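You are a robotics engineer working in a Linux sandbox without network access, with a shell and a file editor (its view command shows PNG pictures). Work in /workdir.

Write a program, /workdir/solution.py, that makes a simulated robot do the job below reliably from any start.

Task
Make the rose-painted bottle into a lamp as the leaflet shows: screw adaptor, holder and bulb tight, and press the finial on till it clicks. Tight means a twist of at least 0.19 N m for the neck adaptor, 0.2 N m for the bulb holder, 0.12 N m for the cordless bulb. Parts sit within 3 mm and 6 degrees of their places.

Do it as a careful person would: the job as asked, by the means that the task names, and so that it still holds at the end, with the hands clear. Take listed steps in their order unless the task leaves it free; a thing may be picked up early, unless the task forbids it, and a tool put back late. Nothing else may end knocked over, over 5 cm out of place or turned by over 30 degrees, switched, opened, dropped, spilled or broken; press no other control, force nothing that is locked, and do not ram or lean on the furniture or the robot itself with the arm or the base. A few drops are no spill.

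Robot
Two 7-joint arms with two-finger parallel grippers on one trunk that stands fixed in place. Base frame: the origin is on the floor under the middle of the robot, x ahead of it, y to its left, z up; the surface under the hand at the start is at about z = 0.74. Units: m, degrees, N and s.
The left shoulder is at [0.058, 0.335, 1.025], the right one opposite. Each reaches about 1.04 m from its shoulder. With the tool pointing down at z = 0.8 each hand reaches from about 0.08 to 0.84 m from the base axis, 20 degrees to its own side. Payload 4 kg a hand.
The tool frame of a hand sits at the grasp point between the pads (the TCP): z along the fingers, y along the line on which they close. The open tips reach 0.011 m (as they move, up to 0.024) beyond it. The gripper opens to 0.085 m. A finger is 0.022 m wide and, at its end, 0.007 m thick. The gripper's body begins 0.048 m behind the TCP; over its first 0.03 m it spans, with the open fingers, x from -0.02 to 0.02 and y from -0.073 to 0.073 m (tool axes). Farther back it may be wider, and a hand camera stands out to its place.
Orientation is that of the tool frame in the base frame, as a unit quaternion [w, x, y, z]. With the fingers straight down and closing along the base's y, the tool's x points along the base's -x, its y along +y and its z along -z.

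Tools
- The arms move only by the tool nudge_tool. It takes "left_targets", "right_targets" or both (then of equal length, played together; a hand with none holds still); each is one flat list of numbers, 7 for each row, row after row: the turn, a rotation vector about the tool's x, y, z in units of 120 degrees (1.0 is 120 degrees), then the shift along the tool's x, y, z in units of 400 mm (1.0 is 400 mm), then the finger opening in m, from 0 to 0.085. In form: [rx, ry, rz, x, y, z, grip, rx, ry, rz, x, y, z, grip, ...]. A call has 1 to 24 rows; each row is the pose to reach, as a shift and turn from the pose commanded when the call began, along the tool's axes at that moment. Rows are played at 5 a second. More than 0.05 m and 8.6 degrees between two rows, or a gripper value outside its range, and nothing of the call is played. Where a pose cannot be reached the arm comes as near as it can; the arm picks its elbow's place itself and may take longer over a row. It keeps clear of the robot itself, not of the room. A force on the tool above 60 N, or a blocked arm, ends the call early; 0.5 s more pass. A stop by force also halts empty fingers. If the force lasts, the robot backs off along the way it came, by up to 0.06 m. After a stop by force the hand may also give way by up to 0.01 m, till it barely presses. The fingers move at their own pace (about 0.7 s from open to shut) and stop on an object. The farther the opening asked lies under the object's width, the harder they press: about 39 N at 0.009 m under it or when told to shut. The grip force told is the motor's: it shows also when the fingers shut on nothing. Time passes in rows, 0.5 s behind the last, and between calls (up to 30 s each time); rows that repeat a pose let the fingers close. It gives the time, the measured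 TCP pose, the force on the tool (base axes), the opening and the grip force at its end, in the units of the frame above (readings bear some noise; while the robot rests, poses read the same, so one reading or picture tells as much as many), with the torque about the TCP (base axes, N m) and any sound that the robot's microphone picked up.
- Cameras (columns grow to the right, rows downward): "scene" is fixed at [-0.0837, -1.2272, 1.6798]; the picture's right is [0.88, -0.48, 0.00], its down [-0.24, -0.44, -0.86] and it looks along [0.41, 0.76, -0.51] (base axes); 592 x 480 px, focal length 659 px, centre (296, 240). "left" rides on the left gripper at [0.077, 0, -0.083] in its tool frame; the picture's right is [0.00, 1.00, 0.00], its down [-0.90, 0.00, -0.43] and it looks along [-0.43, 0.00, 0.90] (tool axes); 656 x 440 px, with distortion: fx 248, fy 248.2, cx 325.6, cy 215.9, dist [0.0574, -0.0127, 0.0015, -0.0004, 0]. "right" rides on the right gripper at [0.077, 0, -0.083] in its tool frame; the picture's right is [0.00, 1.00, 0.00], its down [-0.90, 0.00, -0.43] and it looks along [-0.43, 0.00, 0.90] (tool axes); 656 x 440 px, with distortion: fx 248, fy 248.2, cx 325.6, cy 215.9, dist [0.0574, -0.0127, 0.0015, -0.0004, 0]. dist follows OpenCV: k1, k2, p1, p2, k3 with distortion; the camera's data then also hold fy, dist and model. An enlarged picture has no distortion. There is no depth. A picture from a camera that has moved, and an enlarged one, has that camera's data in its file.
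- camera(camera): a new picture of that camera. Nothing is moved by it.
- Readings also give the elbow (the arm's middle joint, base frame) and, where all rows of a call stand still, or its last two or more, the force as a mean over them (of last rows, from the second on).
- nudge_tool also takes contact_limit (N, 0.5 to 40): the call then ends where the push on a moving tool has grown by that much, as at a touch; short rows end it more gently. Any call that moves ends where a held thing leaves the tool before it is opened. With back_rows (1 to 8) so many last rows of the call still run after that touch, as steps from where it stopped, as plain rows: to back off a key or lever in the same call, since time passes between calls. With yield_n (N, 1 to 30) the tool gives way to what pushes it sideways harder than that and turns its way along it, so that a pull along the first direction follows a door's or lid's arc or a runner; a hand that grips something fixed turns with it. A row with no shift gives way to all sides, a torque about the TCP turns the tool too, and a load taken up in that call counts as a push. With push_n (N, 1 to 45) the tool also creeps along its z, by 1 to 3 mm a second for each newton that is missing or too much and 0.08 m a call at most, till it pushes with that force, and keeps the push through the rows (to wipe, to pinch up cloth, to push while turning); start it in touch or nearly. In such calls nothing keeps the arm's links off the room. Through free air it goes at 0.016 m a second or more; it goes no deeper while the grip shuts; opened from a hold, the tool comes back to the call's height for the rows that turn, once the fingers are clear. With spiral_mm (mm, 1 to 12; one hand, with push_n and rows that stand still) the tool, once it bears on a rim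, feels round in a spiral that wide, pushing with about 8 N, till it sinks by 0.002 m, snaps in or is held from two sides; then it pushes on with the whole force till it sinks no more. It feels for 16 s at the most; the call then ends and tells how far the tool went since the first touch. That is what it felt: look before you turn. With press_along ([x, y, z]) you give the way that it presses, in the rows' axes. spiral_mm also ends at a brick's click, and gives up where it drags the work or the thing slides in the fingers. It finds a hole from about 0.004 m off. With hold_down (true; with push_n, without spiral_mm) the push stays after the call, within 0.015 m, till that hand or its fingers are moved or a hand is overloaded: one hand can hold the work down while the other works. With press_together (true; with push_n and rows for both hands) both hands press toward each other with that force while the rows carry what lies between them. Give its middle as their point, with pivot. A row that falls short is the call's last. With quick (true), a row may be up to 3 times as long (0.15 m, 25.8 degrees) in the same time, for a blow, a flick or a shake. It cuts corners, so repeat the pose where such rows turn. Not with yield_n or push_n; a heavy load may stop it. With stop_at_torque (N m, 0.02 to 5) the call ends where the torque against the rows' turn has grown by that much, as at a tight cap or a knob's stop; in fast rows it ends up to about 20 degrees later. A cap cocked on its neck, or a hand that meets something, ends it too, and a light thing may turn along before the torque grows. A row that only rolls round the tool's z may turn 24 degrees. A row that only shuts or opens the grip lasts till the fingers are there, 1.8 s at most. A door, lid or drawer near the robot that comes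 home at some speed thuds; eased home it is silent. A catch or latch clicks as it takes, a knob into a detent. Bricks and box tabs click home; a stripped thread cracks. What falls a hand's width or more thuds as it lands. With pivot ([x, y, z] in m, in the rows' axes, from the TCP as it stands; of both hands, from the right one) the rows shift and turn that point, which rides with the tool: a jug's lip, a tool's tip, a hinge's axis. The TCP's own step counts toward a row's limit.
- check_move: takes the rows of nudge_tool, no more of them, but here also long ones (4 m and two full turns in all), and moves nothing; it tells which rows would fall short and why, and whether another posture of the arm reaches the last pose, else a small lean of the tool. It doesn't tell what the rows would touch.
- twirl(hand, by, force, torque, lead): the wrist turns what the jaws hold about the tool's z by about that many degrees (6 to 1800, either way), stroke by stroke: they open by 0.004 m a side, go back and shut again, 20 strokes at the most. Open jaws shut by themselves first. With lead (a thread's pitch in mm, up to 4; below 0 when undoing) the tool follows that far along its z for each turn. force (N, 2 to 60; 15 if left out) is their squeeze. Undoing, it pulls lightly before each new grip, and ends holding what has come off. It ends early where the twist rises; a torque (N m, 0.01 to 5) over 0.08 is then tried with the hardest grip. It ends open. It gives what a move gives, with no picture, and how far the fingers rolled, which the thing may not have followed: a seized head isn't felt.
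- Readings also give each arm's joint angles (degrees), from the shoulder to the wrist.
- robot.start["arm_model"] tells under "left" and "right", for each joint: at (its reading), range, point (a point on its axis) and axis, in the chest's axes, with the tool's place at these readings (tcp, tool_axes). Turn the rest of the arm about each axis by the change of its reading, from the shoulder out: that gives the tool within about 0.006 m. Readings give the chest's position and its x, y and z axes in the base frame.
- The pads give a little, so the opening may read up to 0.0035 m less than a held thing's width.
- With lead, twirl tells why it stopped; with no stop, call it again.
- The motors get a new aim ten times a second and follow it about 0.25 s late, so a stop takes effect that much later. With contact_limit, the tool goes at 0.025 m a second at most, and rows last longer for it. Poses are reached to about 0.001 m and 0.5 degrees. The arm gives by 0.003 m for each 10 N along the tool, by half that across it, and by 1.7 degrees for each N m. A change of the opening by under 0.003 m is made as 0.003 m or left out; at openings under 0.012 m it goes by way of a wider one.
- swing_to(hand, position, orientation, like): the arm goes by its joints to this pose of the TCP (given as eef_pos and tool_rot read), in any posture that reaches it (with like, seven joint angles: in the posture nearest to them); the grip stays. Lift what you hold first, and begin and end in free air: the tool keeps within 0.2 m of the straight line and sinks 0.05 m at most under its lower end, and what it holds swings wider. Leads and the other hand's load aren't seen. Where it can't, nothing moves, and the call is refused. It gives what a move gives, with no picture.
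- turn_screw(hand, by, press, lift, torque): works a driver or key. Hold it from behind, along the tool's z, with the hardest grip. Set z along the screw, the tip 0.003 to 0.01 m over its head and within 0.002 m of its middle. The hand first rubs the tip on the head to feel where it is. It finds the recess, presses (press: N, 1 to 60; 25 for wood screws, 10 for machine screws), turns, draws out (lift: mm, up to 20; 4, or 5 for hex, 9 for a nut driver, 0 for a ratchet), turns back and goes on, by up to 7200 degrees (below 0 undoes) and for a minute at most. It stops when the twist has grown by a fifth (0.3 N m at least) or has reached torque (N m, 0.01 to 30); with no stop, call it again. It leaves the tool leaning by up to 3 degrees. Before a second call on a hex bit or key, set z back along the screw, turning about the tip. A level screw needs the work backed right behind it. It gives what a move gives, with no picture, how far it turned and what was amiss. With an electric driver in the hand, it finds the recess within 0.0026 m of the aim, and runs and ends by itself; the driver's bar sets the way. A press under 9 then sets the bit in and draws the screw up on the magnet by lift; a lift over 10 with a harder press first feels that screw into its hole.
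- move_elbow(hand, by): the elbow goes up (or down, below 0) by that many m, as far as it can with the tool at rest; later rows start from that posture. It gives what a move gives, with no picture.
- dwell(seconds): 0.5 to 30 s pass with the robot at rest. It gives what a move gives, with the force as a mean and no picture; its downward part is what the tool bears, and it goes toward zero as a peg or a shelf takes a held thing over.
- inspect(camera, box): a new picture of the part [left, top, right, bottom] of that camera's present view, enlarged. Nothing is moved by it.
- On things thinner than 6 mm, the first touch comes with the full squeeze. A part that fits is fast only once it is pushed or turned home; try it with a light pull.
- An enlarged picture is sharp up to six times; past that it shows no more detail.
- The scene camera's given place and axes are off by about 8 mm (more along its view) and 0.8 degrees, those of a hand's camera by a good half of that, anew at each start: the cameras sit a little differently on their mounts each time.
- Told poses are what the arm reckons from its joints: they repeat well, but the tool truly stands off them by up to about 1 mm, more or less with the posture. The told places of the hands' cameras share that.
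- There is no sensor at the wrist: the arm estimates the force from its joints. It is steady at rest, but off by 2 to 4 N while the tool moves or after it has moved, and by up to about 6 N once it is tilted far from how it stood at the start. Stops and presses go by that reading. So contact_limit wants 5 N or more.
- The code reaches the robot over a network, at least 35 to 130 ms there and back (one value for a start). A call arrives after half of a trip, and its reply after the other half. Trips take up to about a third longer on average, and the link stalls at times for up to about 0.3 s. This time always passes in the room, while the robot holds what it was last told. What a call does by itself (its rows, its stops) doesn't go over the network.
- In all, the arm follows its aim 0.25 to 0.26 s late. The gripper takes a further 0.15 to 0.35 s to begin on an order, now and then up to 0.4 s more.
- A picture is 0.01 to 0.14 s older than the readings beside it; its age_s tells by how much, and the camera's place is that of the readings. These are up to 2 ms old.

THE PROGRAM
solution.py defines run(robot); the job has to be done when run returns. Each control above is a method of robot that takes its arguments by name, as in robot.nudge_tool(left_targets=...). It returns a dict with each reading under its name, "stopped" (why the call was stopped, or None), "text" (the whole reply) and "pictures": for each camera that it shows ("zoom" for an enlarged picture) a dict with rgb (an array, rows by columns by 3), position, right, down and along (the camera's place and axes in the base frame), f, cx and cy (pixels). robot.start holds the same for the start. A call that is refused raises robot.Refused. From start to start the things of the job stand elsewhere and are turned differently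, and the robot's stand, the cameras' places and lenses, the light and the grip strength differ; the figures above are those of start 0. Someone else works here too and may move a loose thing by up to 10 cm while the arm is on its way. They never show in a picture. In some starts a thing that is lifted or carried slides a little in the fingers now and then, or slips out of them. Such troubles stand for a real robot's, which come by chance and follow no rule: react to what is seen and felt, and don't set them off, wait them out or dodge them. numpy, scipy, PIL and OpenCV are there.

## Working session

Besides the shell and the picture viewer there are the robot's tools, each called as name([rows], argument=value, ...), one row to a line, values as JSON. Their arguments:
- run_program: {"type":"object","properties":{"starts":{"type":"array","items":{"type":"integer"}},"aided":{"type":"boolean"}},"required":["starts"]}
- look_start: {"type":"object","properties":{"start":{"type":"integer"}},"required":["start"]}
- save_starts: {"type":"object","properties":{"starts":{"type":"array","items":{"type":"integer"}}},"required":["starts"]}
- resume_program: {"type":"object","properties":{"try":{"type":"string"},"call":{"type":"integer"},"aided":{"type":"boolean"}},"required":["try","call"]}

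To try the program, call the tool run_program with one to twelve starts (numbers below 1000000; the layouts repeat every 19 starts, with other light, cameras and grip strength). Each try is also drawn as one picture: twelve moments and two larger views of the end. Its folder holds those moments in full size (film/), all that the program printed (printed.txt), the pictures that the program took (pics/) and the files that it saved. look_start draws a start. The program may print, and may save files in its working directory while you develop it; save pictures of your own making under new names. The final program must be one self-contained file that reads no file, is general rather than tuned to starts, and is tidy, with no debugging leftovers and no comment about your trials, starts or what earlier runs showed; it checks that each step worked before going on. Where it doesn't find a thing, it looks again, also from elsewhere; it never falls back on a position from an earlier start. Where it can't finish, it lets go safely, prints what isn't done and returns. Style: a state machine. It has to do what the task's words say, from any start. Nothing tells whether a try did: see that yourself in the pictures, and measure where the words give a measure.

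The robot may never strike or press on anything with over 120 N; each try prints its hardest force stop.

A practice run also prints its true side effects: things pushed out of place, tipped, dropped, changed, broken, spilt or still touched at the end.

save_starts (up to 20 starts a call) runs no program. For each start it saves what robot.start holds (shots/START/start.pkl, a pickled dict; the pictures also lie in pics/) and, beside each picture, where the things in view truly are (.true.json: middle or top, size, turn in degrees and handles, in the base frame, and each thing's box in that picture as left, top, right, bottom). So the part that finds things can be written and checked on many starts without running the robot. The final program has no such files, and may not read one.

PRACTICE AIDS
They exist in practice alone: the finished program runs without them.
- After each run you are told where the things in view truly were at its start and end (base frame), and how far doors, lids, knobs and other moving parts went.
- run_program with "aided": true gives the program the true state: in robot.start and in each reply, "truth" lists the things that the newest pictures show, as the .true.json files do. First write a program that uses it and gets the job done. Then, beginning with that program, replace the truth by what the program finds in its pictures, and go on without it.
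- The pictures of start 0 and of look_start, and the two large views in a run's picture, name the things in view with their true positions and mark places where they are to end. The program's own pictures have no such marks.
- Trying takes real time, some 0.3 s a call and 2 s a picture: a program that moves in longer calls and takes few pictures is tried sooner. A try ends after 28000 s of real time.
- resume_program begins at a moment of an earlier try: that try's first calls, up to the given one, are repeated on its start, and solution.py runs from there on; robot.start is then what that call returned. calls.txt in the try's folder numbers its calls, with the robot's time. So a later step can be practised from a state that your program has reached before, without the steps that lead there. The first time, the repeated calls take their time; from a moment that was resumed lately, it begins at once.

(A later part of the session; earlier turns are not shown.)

View /workdir/view/a.png

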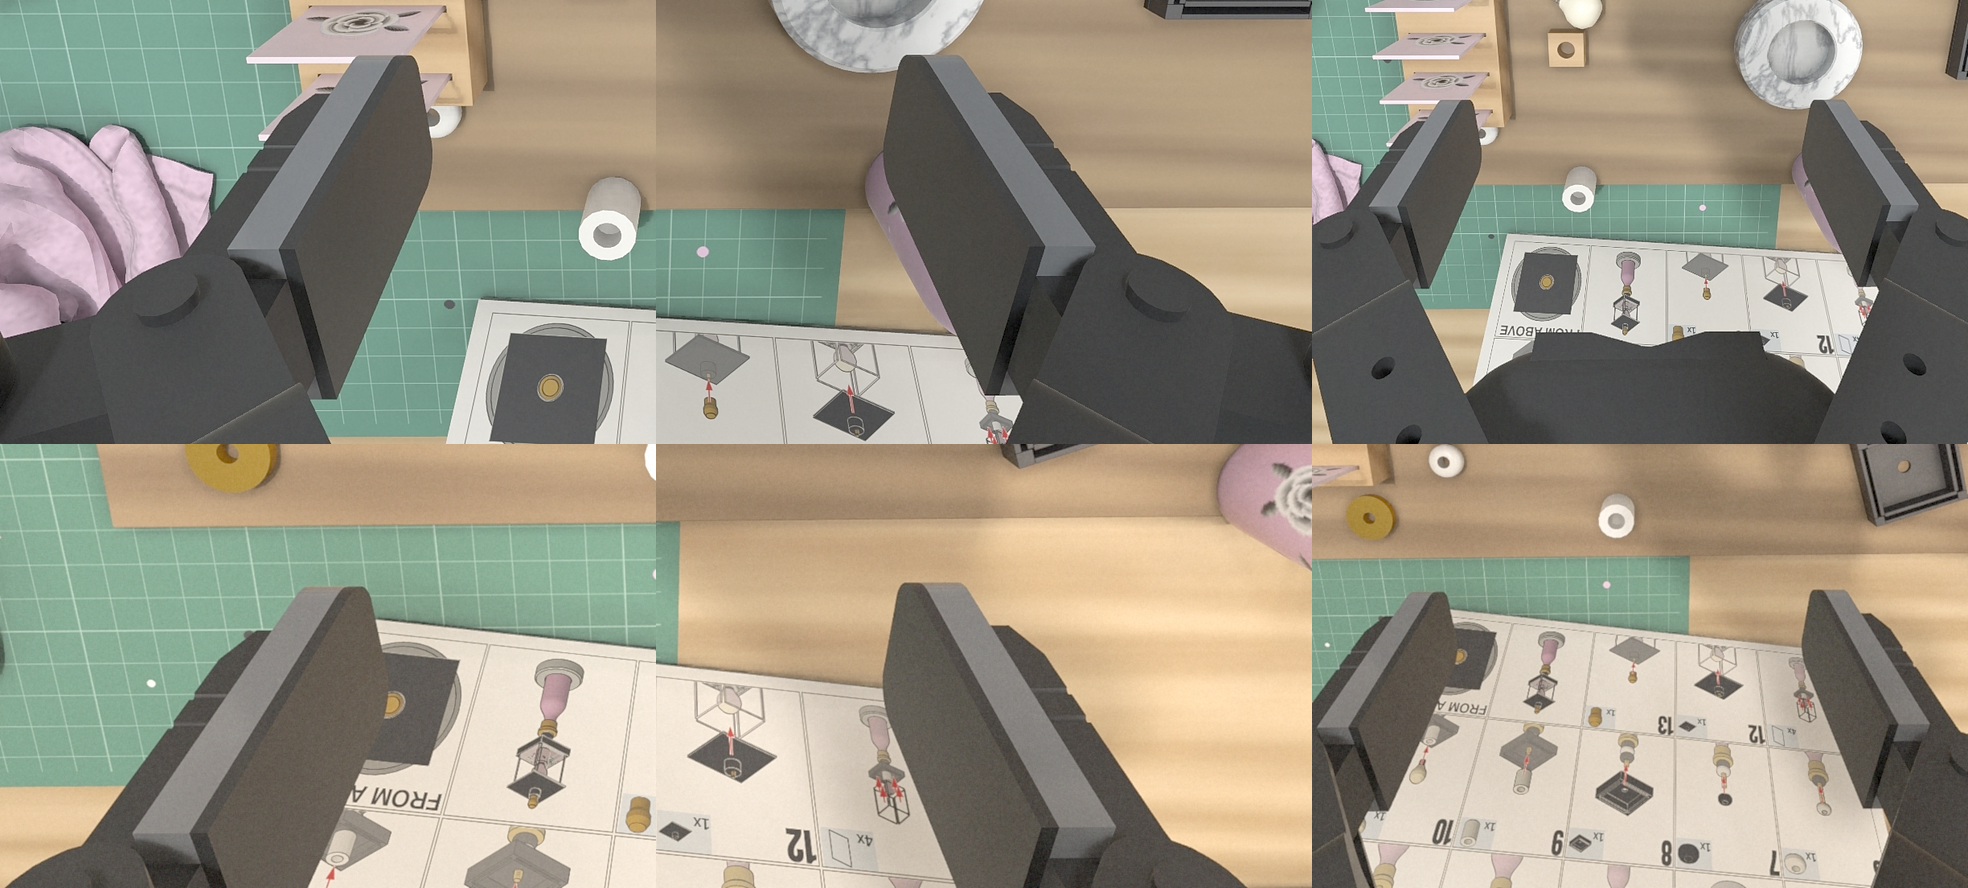

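run_program(starts=[6,7,8,9,10,11,12,13,14,15,16,17])

```text
start 6: the program ran to its end; ended at 34 s after 30 calls; force stops 0; side effects: none; picture: runs/009_start6/film.png
truly, at the start (base frame, m): lamp foot middle [0.385, 0.045, 0.763], turned -90.0 degrees; lamp bottle middle [0.52, 0.057, 0.824], turned -40.0 degrees; brass dish middle [0.466, -0.18, 0.753], turned 120.0 degrees; wooden bead middle [0.387, -0.133, 0.755], turned -173.0 degrees; wooden bead middle [0.448, 0.375, 0.755], turned -161.0 degrees; shade base middle [0.26, 0.081, 0.758], turned -78.0 degrees; shade panel middle [0.331, -0.265, 0.796], turned -90.0 degrees; shade panel middle [0.367, -0.265, 0.796], turned -90.0 degrees; shade panel middle [0.403, -0.265, 0.796], turned -90.0 degrees; shade panel middle [0.439, -0.265, 0.796], turned -90.0 degrees; shade roof middle [0.38, 0.283, 0.769], turned 150.0 degrees; neck adaptor middle [0.542, -0.063, 0.758], turned 44.0 degrees; bulb holder middle [0.27, -0.213, 0.766], turned -55.0 degrees; cordless bulb middle [0.31, -0.117, 0.762], turned 58.0 degrees; finial middle [0.397, 0.175, 0.759], turned 72.0 degrees; drying rack middle [0.53, 0.565, 0.754], turned -90.0 degrees
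truly, at the end (base frame, m): lamp foot middle [0.385, 0.045, 0.763], turned -90.0 degrees; lamp bottle middle [0.52, 0.057, 0.824], turned -40.0 degrees; brass dish middle [0.466, -0.18, 0.753], turned 120.0 degrees; wooden bead middle [0.223, 0.17, 0.749], turned -67.0 degrees; wooden bead middle [0.387, -0.133, 0.755], turned -173.0 degrees; wooden bead middle [0.448, 0.375, 0.755], turned -161.0 degrees; shade base middle [0.26, 0.081, 0.758], turned -78.0 degrees; shade panel middle [0.331, -0.265, 0.796], turned -90.0 degrees; shade panel middle [0.367, -0.265, 0.796], turned -90.0 degrees; shade panel middle [0.403, -0.265, 0.796], turned -90.0 degrees; shade panel middle [0.439, -0.265, 0.796], turned -90.0 degrees; shade roof middle [0.38, 0.283, 0.769], turned 150.0 degrees; neck adaptor middle [0.542, -0.063, 0.758], turned 44.0 degrees; bulb holder middle [0.27, -0.213, 0.766], turned -55.0 degrees; cordless bulb middle [0.31, -0.117, 0.762], turned 58.0 degrees; finial middle [0.397, 0.175, 0.759], turned 72.0 degrees

start 7: the program ran to its end; ended at 34 s after 30 calls; force stops 0; side effects: none; picture: runs/009_start7/film.png
truly, at the start (base frame, m): lamp foot middle [0.384, 0.044, 0.763], turned -90.0 degrees; lamp bottle middle [0.52, 0.076, 0.824], turned -46.0 degrees; brass dish middle [0.532, -0.187, 0.753], turned -52.0 degrees; wooden bead middle [0.286, 0.118, 0.755], turned -42.0 degrees; wooden bead middle [0.396, -0.083, 0.755], turned 139.0 degrees; wooden bead middle [0.28, 0.187, 0.755], turned -170.0 degrees; shade base middle [0.245, 0.342, 0.758], turned 59.0 degrees; shade panel middle [0.332, -0.267, 0.796], turned -90.0 degrees; shade panel middle [0.368, -0.266, 0.796], turned -90.0 degrees; shade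 panel middle [0.404, -0.266, 0.796], turned -90.0 degrees; shade panel middle [0.44, -0.266, 0.796], turned -90.0 degrees; shade roof middle [0.412, 0.349, 0.769], turned -90.0 degrees; neck adaptor middle [0.549, -0.267, 0.752], turned -6.0 degrees; bulb holder middle [0.28, -0.26, 0.766], turned 62.0 degrees; cordless bulb middle [0.44, -0.133, 0.762], turned 46.0 degrees; finial middle [0.437, 0.271, 0.759], turned -133.0 degrees
truly, at the end (base frame, m): lamp foot middle [0.384, 0.044, 0.763], turned -90.0 degrees; lamp bottle middle [0.52, 0.076, 0.824], turned -46.0 degrees; brass dish middle [0.532, -0.187, 0.753], turned -52.0 degrees; wooden bead middle [0.286, 0.118, 0.755], turned -42.0 degrees; wooden bead middle [0.396, -0.083, 0.755], turned 139.0 degrees; wooden bead middle [0.28, 0.187, 0.755], turned -170.0 degrees; shade base middle [0.245, 0.342, 0.758], turned 59.0 degrees; shade panel middle [0.332, -0.267, 0.796], turned -90.0 degrees; shade panel middle [0.368, -0.266, 0.796], turned -90.0 degrees; shade panel middle [0.404, -0.266, 0.796], turned -90.0 degrees; shade panel middle [0.44, -0.266, 0.796], turned -90.0 degrees; shade roof middle [0.412, 0.349, 0.769], turned -90.0 degrees; neck adaptor middle [0.549, -0.267, 0.752], turned -6.0 degrees; bulb holder middle [0.28, -0.26, 0.766], turned 62.0 degrees; cordless bulb middle [0.44, -0.133, 0.762], turned 46.0 degrees; finial middle [0.437, 0.271, 0.759], turned -133.0 degrees

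start 8: the program ran to its end; ended at 33 s after 30 calls; force stops 0; side effects: none; picture: runs/009_start8/film.png
truly, at the start (base frame, m): lamp foot middle [0.591, -0.026, 0.763], turned -107.0 degrees; lamp bottle middle [0.757, 0.045, 0.824], turned -49.0 degrees; brass dish middle [0.796, -0.166, 0.75], turned 20.0 degrees; wooden bead middle [0.551, 0.274, 0.755], turned -66.0 degrees; wooden bead middle [0.753, -0.255, 0.755], turned 178.0 degrees; wooden bead middle [0.55, 0.22, 0.755], turned -104.0 degrees; shade base middle [0.616, 0.146, 0.758], turned 2.0 degrees; shade panel middle [0.581, -0.315, 0.796], turned -90.0 degrees; shade panel middle [0.617, -0.315, 0.796], turned -90.0 degrees; shade panel middle [0.653, -0.315, 0.796], turned -90.0 degrees; shade panel middle [0.689, -0.315, 0.796], turned -90.0 degrees; shade roof middle [0.665, 0.3, 0.769], turned -90.0 degrees; neck adaptor middle [0.54, -0.182, 0.762], turned -97.0 degrees; bulb holder middle [0.599, -0.163, 0.766], turned 116.0 degrees; cordless bulb middle [0.731, -0.379, 0.753], turned -173.0 degrees; finial middle [0.467, 0.065, 0.75], turned 157.0 degrees
truly, at the end (base frame, m): lamp foot middle [0.591, -0.026, 0.763], turned -107.0 degrees; lamp bottle middle [0.757, 0.045, 0.824], turned -49.0 degrees; brass dish middle [0.796, -0.166, 0.75], turned 20.0 degrees; wooden bead middle [0.551, 0.274, 0.755], turned -66.0 degrees; wooden bead middle [0.753, -0.255, 0.755], turned 178.0 degrees; wooden bead middle [0.55, 0.22, 0.755], turned -104.0 degrees; shade base middle [0.616, 0.146, 0.758], turned 2.0 degrees; shade panel middle [0.581, -0.315, 0.796], turned -90.0 degrees; shade panel middle [0.617, -0.315, 0.796], turned -90.0 degrees; shade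 panel middle [0.653, -0.315, 0.796], turned -90.0 degrees; shade panel middle [0.689, -0.315, 0.796], turned -90.0 degrees; shade roof middle [0.665, 0.3, 0.769], turned -90.0 degrees; neck adaptor middle [0.54, -0.182, 0.762], turned -97.0 degrees; bulb holder middle [0.599, -0.163, 0.766], turned 116.0 degrees; cordless bulb middle [0.731, -0.379, 0.753], turned -173.0 degrees; finial middle [0.467, 0.065, 0.75], turned 157.0 degrees

start 9: the program ran to its end; ended at 30 s after 30 calls; force stops 0; side effects: none; picture: runs/009_start9/film.png
truly, at the start (base frame, m): lamp foot middle [0.63, 0.034, 0.763], turned 77.0 degrees; lamp bottle middle [0.79, 0.258, 0.769], turned -89.0 degrees; brass dish middle [0.65, -0.223, 0.753], turned 68.0 degrees; wooden bead middle [0.593, 0.133, 0.755], turned -40.0 degrees; wooden bead middle [0.391, -0.243, 0.755], turned 140.0 degrees; wooden bead middle [0.412, 0.063, 0.755], turned -40.0 degrees; shade base middle [0.432, 0.384, 0.758], turned -83.0 degrees; shade panel middle [0.481, -0.265, 0.796], turned -90.0 degrees; shade panel middle [0.517, -0.265, 0.796], turned -90.0 degrees; shade panel middle [0.553, -0.265, 0.796], turned -90.0 degrees; shade panel middle [0.589, -0.265, 0.796], turned -90.0 degrees; shade roof middle [0.565, 0.35, 0.769], turned -90.0 degrees; neck adaptor middle [0.436, -0.066, 0.762], turned 73.0 degrees; bulb holder middle [0.459, -0.19, 0.766], turned -95.0 degrees; cordless bulb middle [0.502, -0.105, 0.762], turned 112.0 degrees; finial middle [0.444, 0.203, 0.759], turned 33.0 degrees
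truly, at the end (base frame, m): lamp foot middle [0.63, 0.034, 0.763], turned 77.0 degrees; lamp bottle middle [0.79, 0.258, 0.769], turned -89.0 degrees; brass dish middle [0.65, -0.223, 0.753], turned 68.0 degrees; wooden bead middle [0.593, 0.133, 0.755], turned -40.0 degrees; wooden bead middle [0.391, -0.243, 0.755], turned 140.0 degrees; wooden bead middle [0.412, 0.063, 0.755], turned -40.0 degrees; shade base middle [0.432, 0.384, 0.758], turned -83.0 degrees; shade panel middle [0.481, -0.265, 0.796], turned -90.0 degrees; shade panel middle [0.517, -0.265, 0.796], turned -90.0 degrees; shade panel middle [0.553, -0.265, 0.796], turned -90.0 degrees; shade panel middle [0.589, -0.265, 0.796], turned -90.0 degrees; shade roof middle [0.565, 0.35, 0.769], turned -90.0 degrees; neck adaptor middle [0.436, -0.066, 0.762], turned 73.0 degrees; bulb holder middle [0.459, -0.19, 0.766], turned -95.0 degrees; cordless bulb middle [0.502, -0.105, 0.762], turned 112.0 degrees; finial middle [0.444, 0.203, 0.759], turned 33.0 degrees

start 10: the program ran to its end; ended at 30 s after 30 calls; force stops 0; side effects: none; picture: runs/009_start10/film.png
truly, at the start (base frame, m): lamp foot middle [0.458, 0.015, 0.763], turned -4.0 degrees; lamp bottle middle [0.598, 0.08, 0.824], turned 4.0 degrees; brass dish middle [0.572, -0.194, 0.753], turned -80.0 degrees; wooden bead middle [0.484, 0.142, 0.755], turned 119.0 degrees; wooden bead middle [0.34, -0.231, 0.755], turned -55.0 degrees; wooden bead middle [0.315, 0.164, 0.747], turned 3.0 degrees; shade base middle [0.473, 0.235, 0.758], turned -90.0 degrees; shade panel middle [0.431, -0.265, 0.796], turned -90.0 degrees; shade panel middle [0.467, -0.265, 0.796], turned -90.0 degrees; shade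 panel middle [0.503, -0.265, 0.796], turned -90.0 degrees; shade panel middle [0.539, -0.265, 0.796], turned -90.0 degrees; shade roof middle [0.515, 0.35, 0.769], turned -90.0 degrees; neck adaptor middle [0.628, -0.082, 0.756], turned -66.0 degrees; bulb holder middle [0.546, -0.12, 0.766], turned -135.0 degrees; cordless bulb middle [0.393, -0.175, 0.762], turned 135.0 degrees; finial middle [0.416, 0.382, 0.759], turned 15.0 degrees
truly, at the end (base frame, m): lamp foot middle [0.458, 0.015, 0.763], turned -4.0 degrees; lamp bottle middle [0.598, 0.08, 0.824], turned 4.0 degrees; wooden bead middle [0.484, 0.142, 0.755], turned 119.0 degrees; wooden bead middle [0.34, -0.231, 0.755], turned -55.0 degrees; wooden bead middle [0.315, 0.164, 0.747], turned 3.0 degrees; shade base middle [0.473, 0.235, 0.758], turned -90.0 degrees; shade panel middle [0.431, -0.265, 0.796], turned -90.0 degrees; shade panel middle [0.467, -0.265, 0.796], turned -90.0 degrees; shade panel middle [0.503, -0.265, 0.796], turned -90.0 degrees; shade roof middle [0.515, 0.35, 0.769], turned -90.0 degrees; neck adaptor middle [0.628, -0.082, 0.756], turned -66.0 degrees; bulb holder middle [0.546, -0.12, 0.766], turned -135.0 degrees; cordless bulb middle [0.393, -0.175, 0.762], turned 135.0 degrees; finial middle [0.416, 0.382, 0.759], turned 15.0 degrees; tea towel middle [0.416, -0.481, 0.759], its own corners [[0.417, -0.432, 0.741], [0.495, -0.577, 0.742], [0.459, -0.56, 0.772], [0.311, -0.374, 0.741]], 24% lying open; lamp board middle [0.485, 0.045, 0.759], turned -90.0 degrees

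start 11: the program ran to its end; ended at 27 s after 30 calls; force stops 0; side effects: none; picture: runs/009_start11/film.png
truly, at the start (base frame, m): lamp foot middle [0.487, 0.094, 0.763], turned 116.0 degrees; lamp bottle middle [0.517, 0.284, 0.824], turned -81.0 degrees; brass dish middle [0.438, -0.021, 0.753], turned 34.0 degrees; wooden bead middle [0.349, 0.266, 0.755], turned -164.0 degrees; wooden bead middle [0.486, -0.145, 0.755], turned 114.0 degrees; wooden bead middle [0.27, 0.131, 0.747], turned -21.0 degrees; shade base middle [0.423, 0.285, 0.758], turned -90.0 degrees; shade panel middle [0.381, -0.215, 0.796], turned -90.0 degrees; shade panel middle [0.417, -0.215, 0.796], turned -90.0 degrees; shade panel middle [0.453, -0.215, 0.796], turned -90.0 degrees; shade panel middle [0.489, -0.215, 0.796], turned -90.0 degrees; shade roof middle [0.435, 0.414, 0.769], turned -141.0 degrees; neck adaptor middle [0.55, -0.214, 0.762], turned -6.0 degrees; bulb holder middle [0.536, -0.047, 0.766], turned -142.0 degrees; cordless bulb middle [0.375, -0.039, 0.762], turned 7.0 degrees; finial middle [0.368, 0.139, 0.759], turned -39.0 degrees
truly, at the end (base frame, m): lamp foot middle [0.487, 0.094, 0.763], turned 116.0 degrees; lamp bottle middle [0.517, 0.284, 0.824], turned -81.0 degrees; brass dish middle [0.438, -0.021, 0.753], turned 34.0 degrees; wooden bead middle [0.349, 0.266, 0.755], turned -164.0 degrees; wooden bead middle [0.486, -0.145, 0.755], turned 114.0 degrees; wooden bead middle [0.27, 0.131, 0.747], turned -21.0 degrees; shade base middle [0.423, 0.285, 0.758], turned -90.0 degrees; shade panel middle [0.381, -0.215, 0.796], turned -90.0 degrees; shade panel middle [0.417, -0.215, 0.796], turned -90.0 degrees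; shade panel middle [0.453, -0.215, 0.796], turned -90.0 degrees; shade panel middle [0.489, -0.215, 0.796], turned -90.0 degrees; shade roof middle [0.435, 0.414, 0.769], turned -141.0 degrees; neck adaptor middle [0.55, -0.214, 0.762], turned -6.0 degrees; bulb holder middle [0.536, -0.047, 0.766], turned -142.0 degrees; cordless bulb middle [0.375, -0.039, 0.762], turned 7.0 degrees; finial middle [0.368, 0.139, 0.759], turned -39.0 degrees

start 12: the program ran to its end; ended at 32 s after 30 calls; force stops 0; side effects: none; picture: runs/009_start12/film.png
truly, at the start (base frame, m): lamp foot middle [0.468, -0.128, 0.763], turned -73.0 degrees; lamp bottle middle [0.558, 0.116, 0.824], turned -85.0 degrees; brass dish middle [0.534, -0.246, 0.753], turned 130.0 degrees; wooden bead middle [0.334, -0.079, 0.755], turned 111.0 degrees; wooden bead middle [0.546, -0.314, 0.755], turned 137.0 degrees; wooden bead middle [0.366, 0.237, 0.755], turned 52.0 degrees; shade base middle [0.375, 0.084, 0.758], turned 1.0 degrees; shade panel middle [0.381, -0.415, 0.796], turned -90.0 degrees; shade panel middle [0.417, -0.415, 0.796], turned -90.0 degrees; shade panel middle [0.453, -0.415, 0.796], turned -90.0 degrees; shade panel middle [0.489, -0.415, 0.796], turned -90.0 degrees; shade roof middle [0.465, 0.2, 0.769], turned -90.0 degrees; neck adaptor middle [0.593, -0.362, 0.756], turned 47.0 degrees; bulb holder middle [0.488, -0.338, 0.766], turned -21.0 degrees; cordless bulb middle [0.303, -0.192, 0.762], turned -34.0 degrees; finial middle [0.305, 0.159, 0.759], turned 1.0 degrees
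truly, at the end (base frame, m): lamp foot middle [0.468, -0.128, 0.763], turned -73.0 degrees; lamp bottle middle [0.558, 0.116, 0.824], turned -85.0 degrees; brass dish middle [0.534, -0.246, 0.753], turned 130.0 degrees; wooden bead middle [0.334, -0.079, 0.755], turned 111.0 degrees; wooden bead middle [0.546, -0.314, 0.755], turned 137.0 degrees; wooden bead middle [0.366, 0.237, 0.755], turned 52.0 degrees; shade base middle [0.375, 0.084, 0.758], turned 1.0 degrees; shade panel middle [0.381, -0.415, 0.796], turned -90.0 degrees; shade panel middle [0.417, -0.415, 0.796], turned -90.0 degrees; shade panel middle [0.453, -0.415, 0.796], turned -90.0 degrees; shade panel middle [0.489, -0.415, 0.796], turned -90.0 degrees; shade roof middle [0.465, 0.2, 0.769], turned -90.0 degrees; neck adaptor middle [0.593, -0.362, 0.756], turned 47.0 degrees; bulb holder middle [0.488, -0.338, 0.766], turned -21.0 degrees; cordless bulb middle [0.303, -0.192, 0.762], turned -34.0 degrees; finial middle [0.305, 0.159, 0.759], turned 1.0 degrees

start 13: the program ran to its end; ended at 31 s after 30 calls; force stops 0; side effects: none; picture: runs/009_start13/film.png
truly, at the start (base frame, m): lamp foot middle [0.545, 0.048, 0.763], turned 36.0 degrees; lamp bottle middle [0.686, 0.068, 0.824], turned -13.0 degrees; brass dish middle [0.446, -0.224, 0.753], turned 106.0 degrees; wooden bead middle [0.428, 0.197, 0.751], turned 73.0 degrees; wooden bead middle [0.635, -0.175, 0.755], turned -135.0 degrees; wooden bead middle [0.476, 0.258, 0.755], turned -147.0 degrees; shade base middle [0.6, 0.22, 0.758], turned -172.0 degrees; shade panel middle [0.531, -0.265, 0.796], turned -90.0 degrees; shade panel middle [0.567, -0.265, 0.796], turned -90.0 degrees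; shade panel middle [0.603, -0.265, 0.796], turned -90.0 degrees; shade panel middle [0.639, -0.265, 0.796], turned -90.0 degrees; shade roof middle [0.557, 0.384, 0.769], turned 76.0 degrees; neck adaptor middle [0.612, -0.395, 0.753], turned -177.0 degrees; bulb holder middle [0.628, -0.068, 0.766], turned -159.0 degrees; cordless bulb middle [0.69, -0.229, 0.762], turned -145.0 degrees; finial middle [0.463, 0.336, 0.759], turned -24.0 degrees
truly, at the end (base frame, m): lamp foot middle [0.545, 0.048, 0.763], turned 36.0 degrees; lamp bottle middle [0.686, 0.068, 0.824], turned -13.0 degrees; brass dish middle [0.446, -0.224, 0.753], turned 106.0 degrees; wooden bead middle [0.428, 0.197, 0.751], turned 73.0 degrees; wooden bead middle [0.635, -0.175, 0.755], turned -135.0 degrees; wooden bead middle [0.476, 0.258, 0.755], turned -147.0 degrees; shade base middle [0.6, 0.22, 0.758], turned -172.0 degrees; shade panel middle [0.531, -0.265, 0.796], turned -90.0 degrees; shade panel middle [0.567, -0.265, 0.796], turned -90.0 degrees; shade panel middle [0.603, -0.265, 0.796], turned -90.0 degrees; shade panel middle [0.639, -0.265, 0.796], turned -90.0 degrees; shade roof middle [0.557, 0.384, 0.769], turned 76.0 degrees; neck adaptor middle [0.612, -0.395, 0.753], turned -177.0 degrees; bulb holder middle [0.628, -0.068, 0.766], turned -159.0 degrees; cordless bulb middle [0.69, -0.229, 0.762], turned -145.0 degrees; finial middle [0.463, 0.336, 0.759], turned -24.0 degrees

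start 14: the program ran to its end; ended at 37 s after 30 calls; force stops 0; side effects: none; picture: runs/009_start14/film.png
truly, at the start (base frame, m): lamp foot middle [0.336, -0.052, 0.763], turned 104.0 degrees; lamp bottle middle [0.569, 0.179, 0.824], turned 93.0 degrees; brass dish middle [0.51, -0.25, 0.753], turned -70.0 degrees; wooden bead middle [0.543, -0.046, 0.755], turned 60.0 degrees; wooden bead middle [0.393, -0.288, 0.755], turned 165.0 degrees; wooden bead middle [0.467, 0.03, 0.755], turned -164.0 degrees; shade base middle [0.305, 0.289, 0.758], turned -15.0 degrees; shade panel middle [0.381, -0.365, 0.796], turned -90.0 degrees; shade panel middle [0.417, -0.365, 0.796], turned -90.0 degrees; shade panel middle [0.453, -0.365, 0.796], turned -90.0 degrees; shade panel middle [0.489, -0.365, 0.796], turned -90.0 degrees; shade roof middle [0.42, 0.277, 0.769], turned -80.0 degrees; neck adaptor middle [0.564, -0.357, 0.762], turned 13.0 degrees; bulb holder middle [0.456, -0.166, 0.766], turned -99.0 degrees; cordless bulb middle [0.314, -0.329, 0.762], turned 178.0 degrees; finial middle [0.35, 0.155, 0.759], turned 29.0 degrees
truly, at the end (base frame, m): lamp foot middle [0.336, -0.052, 0.763], turned 104.0 degrees; lamp bottle middle [0.569, 0.179, 0.824], turned 93.0 degrees; brass dish middle [0.51, -0.25, 0.753], turned -70.0 degrees; wooden bead middle [0.543, -0.046, 0.755], turned 60.0 degrees; wooden bead middle [0.393, -0.288, 0.755], turned 165.0 degrees; wooden bead middle [0.467, 0.03, 0.755], turned -164.0 degrees; shade base middle [0.305, 0.289, 0.758], turned -15.0 degrees; shade panel middle [0.381, -0.365, 0.796], turned -90.0 degrees; shade panel middle [0.417, -0.365, 0.796], turned -90.0 degrees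; shade panel middle [0.453, -0.365, 0.796], turned -90.0 degrees; shade panel middle [0.489, -0.365, 0.796], turned -90.0 degrees; shade roof middle [0.42, 0.277, 0.769], turned -80.0 degrees; neck adaptor middle [0.564, -0.357, 0.762], turned 13.0 degrees; bulb holder middle [0.456, -0.166, 0.766], turned -99.0 degrees; cordless bulb middle [0.314, -0.329, 0.762], turned 178.0 degrees; finial middle [0.35, 0.155, 0.759], turned 29.0 degrees

start 15: the program ran to its end; ended at 25 s after 30 calls; force stops 0; side effects: none; picture: runs/009_start15/film.png
truly, at the start (base frame, m): lamp foot middle [0.267, 0.068, 0.763], turned -61.0 degrees; lamp bottle middle [0.508, 0.192, 0.824], turned 137.0 degrees; brass dish middle [0.251, -0.097, 0.753], turned 28.0 degrees; wooden bead middle [0.277, 0.425, 0.755], turned 7.0 degrees; wooden bead middle [0.294, -0.254, 0.755], turned -31.0 degrees; wooden bead middle [0.229, 0.371, 0.752], turned -71.0 degrees; shade base middle [0.394, 0.256, 0.758], turned 26.0 degrees; shade panel middle [0.331, -0.215, 0.796], turned -90.0 degrees; shade panel middle [0.367, -0.215, 0.796], turned -90.0 degrees; shade panel middle [0.403, -0.215, 0.796], turned -90.0 degrees; shade panel middle [0.439, -0.215, 0.796], turned -90.0 degrees; shade roof middle [0.361, 0.404, 0.769], turned 10.0 degrees; neck adaptor middle [0.508, -0.022, 0.762], turned 59.0 degrees; bulb holder middle [0.508, 0.038, 0.766], turned 83.0 degrees; cordless bulb middle [0.44, -0.023, 0.762], turned -22.0 degrees; finial middle [0.402, 0.163, 0.759], turned -180.0 degrees
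truly, at the end (base frame, m): lamp foot middle [0.267, 0.068, 0.763], turned -61.0 degrees; lamp bottle middle [0.508, 0.192, 0.824], turned 137.0 degrees; brass dish middle [0.251, -0.097, 0.753], turned 28.0 degrees; wooden bead middle [0.277, 0.425, 0.755], turned 7.0 degrees; wooden bead middle [0.294, -0.254, 0.755], turned -31.0 degrees; wooden bead middle [0.229, 0.371, 0.752], turned -71.0 degrees; shade base middle [0.394, 0.256, 0.758], turned 26.0 degrees; shade panel middle [0.331, -0.215, 0.796], turned -90.0 degrees; shade panel middle [0.367, -0.215, 0.796], turned -90.0 degrees; shade panel middle [0.403, -0.215, 0.796], turned -90.0 degrees; shade panel middle [0.439, -0.215, 0.796], turned -90.0 degrees; shade roof middle [0.361, 0.404, 0.769], turned 10.0 degrees; neck adaptor middle [0.508, -0.022, 0.762], turned 59.0 degrees; bulb holder middle [0.508, 0.038, 0.766], turned 83.0 degrees; cordless bulb middle [0.44, -0.023, 0.762], turned -22.0 degrees; finial middle [0.402, 0.163, 0.759], turned -180.0 degrees

start 16: the program ran to its end; ended at 34 s after 30 calls; force stops 0; side effects: none; picture: runs/009_start16/film.png
truly, at the start (base frame, m): lamp foot middle [0.412, 0.032, 0.763], turned -36.0 degrees; lamp bottle middle [0.614, 0.118, 0.824], turned 34.0 degrees; brass dish middle [0.639, -0.286, 0.752], turned 16.0 degrees; wooden bead middle [0.323, 0.361, 0.75], turned 130.0 degrees; wooden bead middle [0.383, -0.26, 0.755], turned 163.0 degrees; wooden bead middle [0.38, 0.35, 0.755], turned 71.0 degrees; shade base middle [0.473, 0.235, 0.758], turned -90.0 degrees; shade panel middle [0.431, -0.265, 0.796], turned -90.0 degrees; shade panel middle [0.467, -0.265, 0.796], turned -90.0 degrees; shade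 panel middle [0.503, -0.265, 0.796], turned -90.0 degrees; shade panel middle [0.539, -0.265, 0.796], turned -90.0 degrees; shade roof middle [0.515, 0.35, 0.769], turned -90.0 degrees; neck adaptor middle [0.638, -0.027, 0.758], turned -12.0 degrees; bulb holder middle [0.588, -0.101, 0.766], turned -3.0 degrees; cordless bulb middle [0.675, -0.168, 0.761], turned -123.0 degrees; finial middle [0.477, 0.144, 0.759], turned -37.0 degrees
truly, at the end (base frame, m): lamp foot middle [0.412, 0.032, 0.763], turned -36.0 degrees; lamp bottle middle [0.614, 0.118, 0.824], turned 34.0 degrees; brass dish middle [0.639, -0.286, 0.752], turned 16.0 degrees; wooden bead middle [0.323, 0.361, 0.75], turned 130.0 degrees; wooden bead middle [0.383, -0.26, 0.755], turned 163.0 degrees; wooden bead middle [0.38, 0.35, 0.755], turned 71.0 degrees; shade base middle [0.473, 0.235, 0.758], turned -90.0 degrees; shade panel middle [0.431, -0.265, 0.796], turned -90.0 degrees; shade panel middle [0.467, -0.265, 0.796], turned -90.0 degrees; shade panel middle [0.503, -0.265, 0.796], turned -90.0 degrees; shade panel middle [0.539, -0.265, 0.796], turned -90.0 degrees; shade roof middle [0.515, 0.35, 0.769], turned -90.0 degrees; neck adaptor middle [0.638, -0.027, 0.758], turned -12.0 degrees; bulb holder middle [0.588, -0.101, 0.766], turned -3.0 degrees; cordless bulb middle [0.675, -0.168, 0.761], turned -123.0 degrees; finial middle [0.477, 0.144, 0.759], turned -37.0 degrees

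start 17: the program ran to its end; ended at 33 s after 30 calls; force stops 0; side effects: none; picture: runs/009_start17/film.png
truly, at the start (base frame, m): lamp foot middle [0.435, -0.055, 0.763], turned -90.0 degrees; lamp bottle middle [0.578, 0.121, 0.824], turned -25.0 degrees; brass dish middle [0.581, -0.251, 0.753], turned 130.0 degrees; wooden bead middle [0.339, 0.014, 0.755], turned 63.0 degrees; wooden bead middle [0.525, -0.364, 0.755], turned -54.0 degrees; wooden bead middle [0.342, 0.28, 0.755], turned -130.0 degrees; shade base middle [0.44, 0.146, 0.758], turned -5.0 degrees; shade panel middle [0.381, -0.365, 0.796], turned -90.0 degrees; shade panel middle [0.417, -0.365, 0.796], turned -90.0 degrees; shade panel middle [0.453, -0.365, 0.796], turned -90.0 degrees; shade panel middle [0.489, -0.365, 0.796], turned -90.0 degrees; shade roof middle [0.465, 0.25, 0.769], turned -90.0 degrees; neck adaptor middle [0.576, -0.148, 0.756], turned -63.0 degrees; bulb holder middle [0.308, -0.118, 0.766], turned 30.0 degrees; cordless bulb middle [0.47, -0.156, 0.762], turned 90.0 degrees; finial middle [0.295, 0.132, 0.759], turned 90.0 degrees
truly, at the end (base frame, m): lamp foot middle [0.435, -0.055, 0.763], turned -90.0 degrees; lamp bottle middle [0.578, 0.121, 0.824], turned -25.0 degrees; brass dish middle [0.581, -0.251, 0.753], turned 130.0 degrees; wooden bead middle [0.339, 0.014, 0.755], turned 63.0 degrees; wooden bead middle [0.525, -0.364, 0.755], turned -54.0 degrees; wooden bead middle [0.342, 0.28, 0.755], turned -130.0 degrees; shade base middle [0.44, 0.146, 0.758], turned -5.0 degrees; shade panel middle [0.381, -0.365, 0.796], turned -90.0 degrees; shade panel middle [0.417, -0.365, 0.796], turned -90.0 degrees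; shade panel middle [0.453, -0.365, 0.796], turned -90.0 degrees; shade panel middle [0.489, -0.365, 0.796], turned -90.0 degrees; shade roof middle [0.465, 0.25, 0.769], turned -90.0 degrees; neck adaptor middle [0.576, -0.148, 0.756], turned -63.0 degrees; bulb holder middle [0.308, -0.118, 0.766], turned 30.0 degrees; cordless bulb middle [0.47, -0.156, 0.762], turned 90.0 degrees; finial middle [0.295, 0.132, 0.759], turned 90.0 degrees
```

run_program(starts=[18])

```text
start 18: the program ran to its end; ended at 35 s after 30 calls; force stops 0; side effects: none; picture: runs/010_start18/film.png
truly, at the start (base frame, m): lamp foot middle [0.391, 0.04, 0.763], turned 150.0 degrees; lamp bottle middle [0.625, 0.116, 0.824], turned -49.0 degrees; brass dish middle [0.46, -0.08, 0.753], turned -27.0 degrees; wooden bead middle [0.542, 0.145, 0.755], turned -54.0 degrees; wooden bead middle [0.594, -0.033, 0.755], turned 3.0 degrees; wooden bead middle [0.44, 0.381, 0.755], turned -157.0 degrees; shade base middle [0.445, 0.214, 0.758], turned -123.0 degrees; shade panel middle [0.431, -0.265, 0.796], turned -90.0 degrees; shade panel middle [0.467, -0.265, 0.796], turned -90.0 degrees; shade panel middle [0.503, -0.265, 0.796], turned -90.0 degrees; shade panel middle [0.539, -0.265, 0.796], turned -90.0 degrees; shade roof middle [0.515, 0.35, 0.769], turned -90.0 degrees; neck adaptor middle [0.6, -0.301, 0.756], turned -20.0 degrees; bulb holder middle [0.541, -0.176, 0.766], turned -28.0 degrees; cordless bulb middle [0.543, -0.04, 0.762], turned 118.0 degrees; finial middle [0.338, 0.374, 0.759], turned -57.0 degrees
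truly, at the end (base frame, m): lamp foot middle [0.391, 0.04, 0.763], turned 150.0 degrees; lamp bottle middle [0.625, 0.116, 0.824], turned -49.0 degrees; brass dish middle [0.46, -0.08, 0.753], turned -27.0 degrees; wooden bead middle [0.542, 0.145, 0.755], turned -54.0 degrees; wooden bead middle [0.594, -0.033, 0.755], turned 3.0 degrees; wooden bead middle [0.44, 0.381, 0.755], turned -157.0 degrees; shade base middle [0.445, 0.214, 0.758], turned -123.0 degrees; shade panel middle [0.431, -0.265, 0.796], turned -90.0 degrees; shade panel middle [0.467, -0.265, 0.796], turned -90.0 degrees; shade panel middle [0.503, -0.265, 0.796], turned -90.0 degrees; shade panel middle [0.539, -0.265, 0.796], turned -90.0 degrees; shade roof middle [0.515, 0.35, 0.769], turned -90.0 degrees; neck adaptor middle [0.6, -0.301, 0.756], turned -20.0 degrees; bulb holder middle [0.541, -0.176, 0.766], turned -28.0 degrees; cordless bulb middle [0.543, -0.04, 0.762], turned 118.0 degrees; finial middle [0.338, 0.374, 0.759], turned -57.0 degrees
```

```bash
cd /workdir; ls runs
```

```text
002_start0
003_start0
004_start0
005_start0
006_start0
007_start9
008_start0
008_start1
008_start2
008_start3
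008_start4
008_start5
009_start10
009_start11
009_start12
009_start13
009_start14
009_start15
009_start16
009_start17
009_start6
009_start7
009_start8
009_start9
010_start18
```

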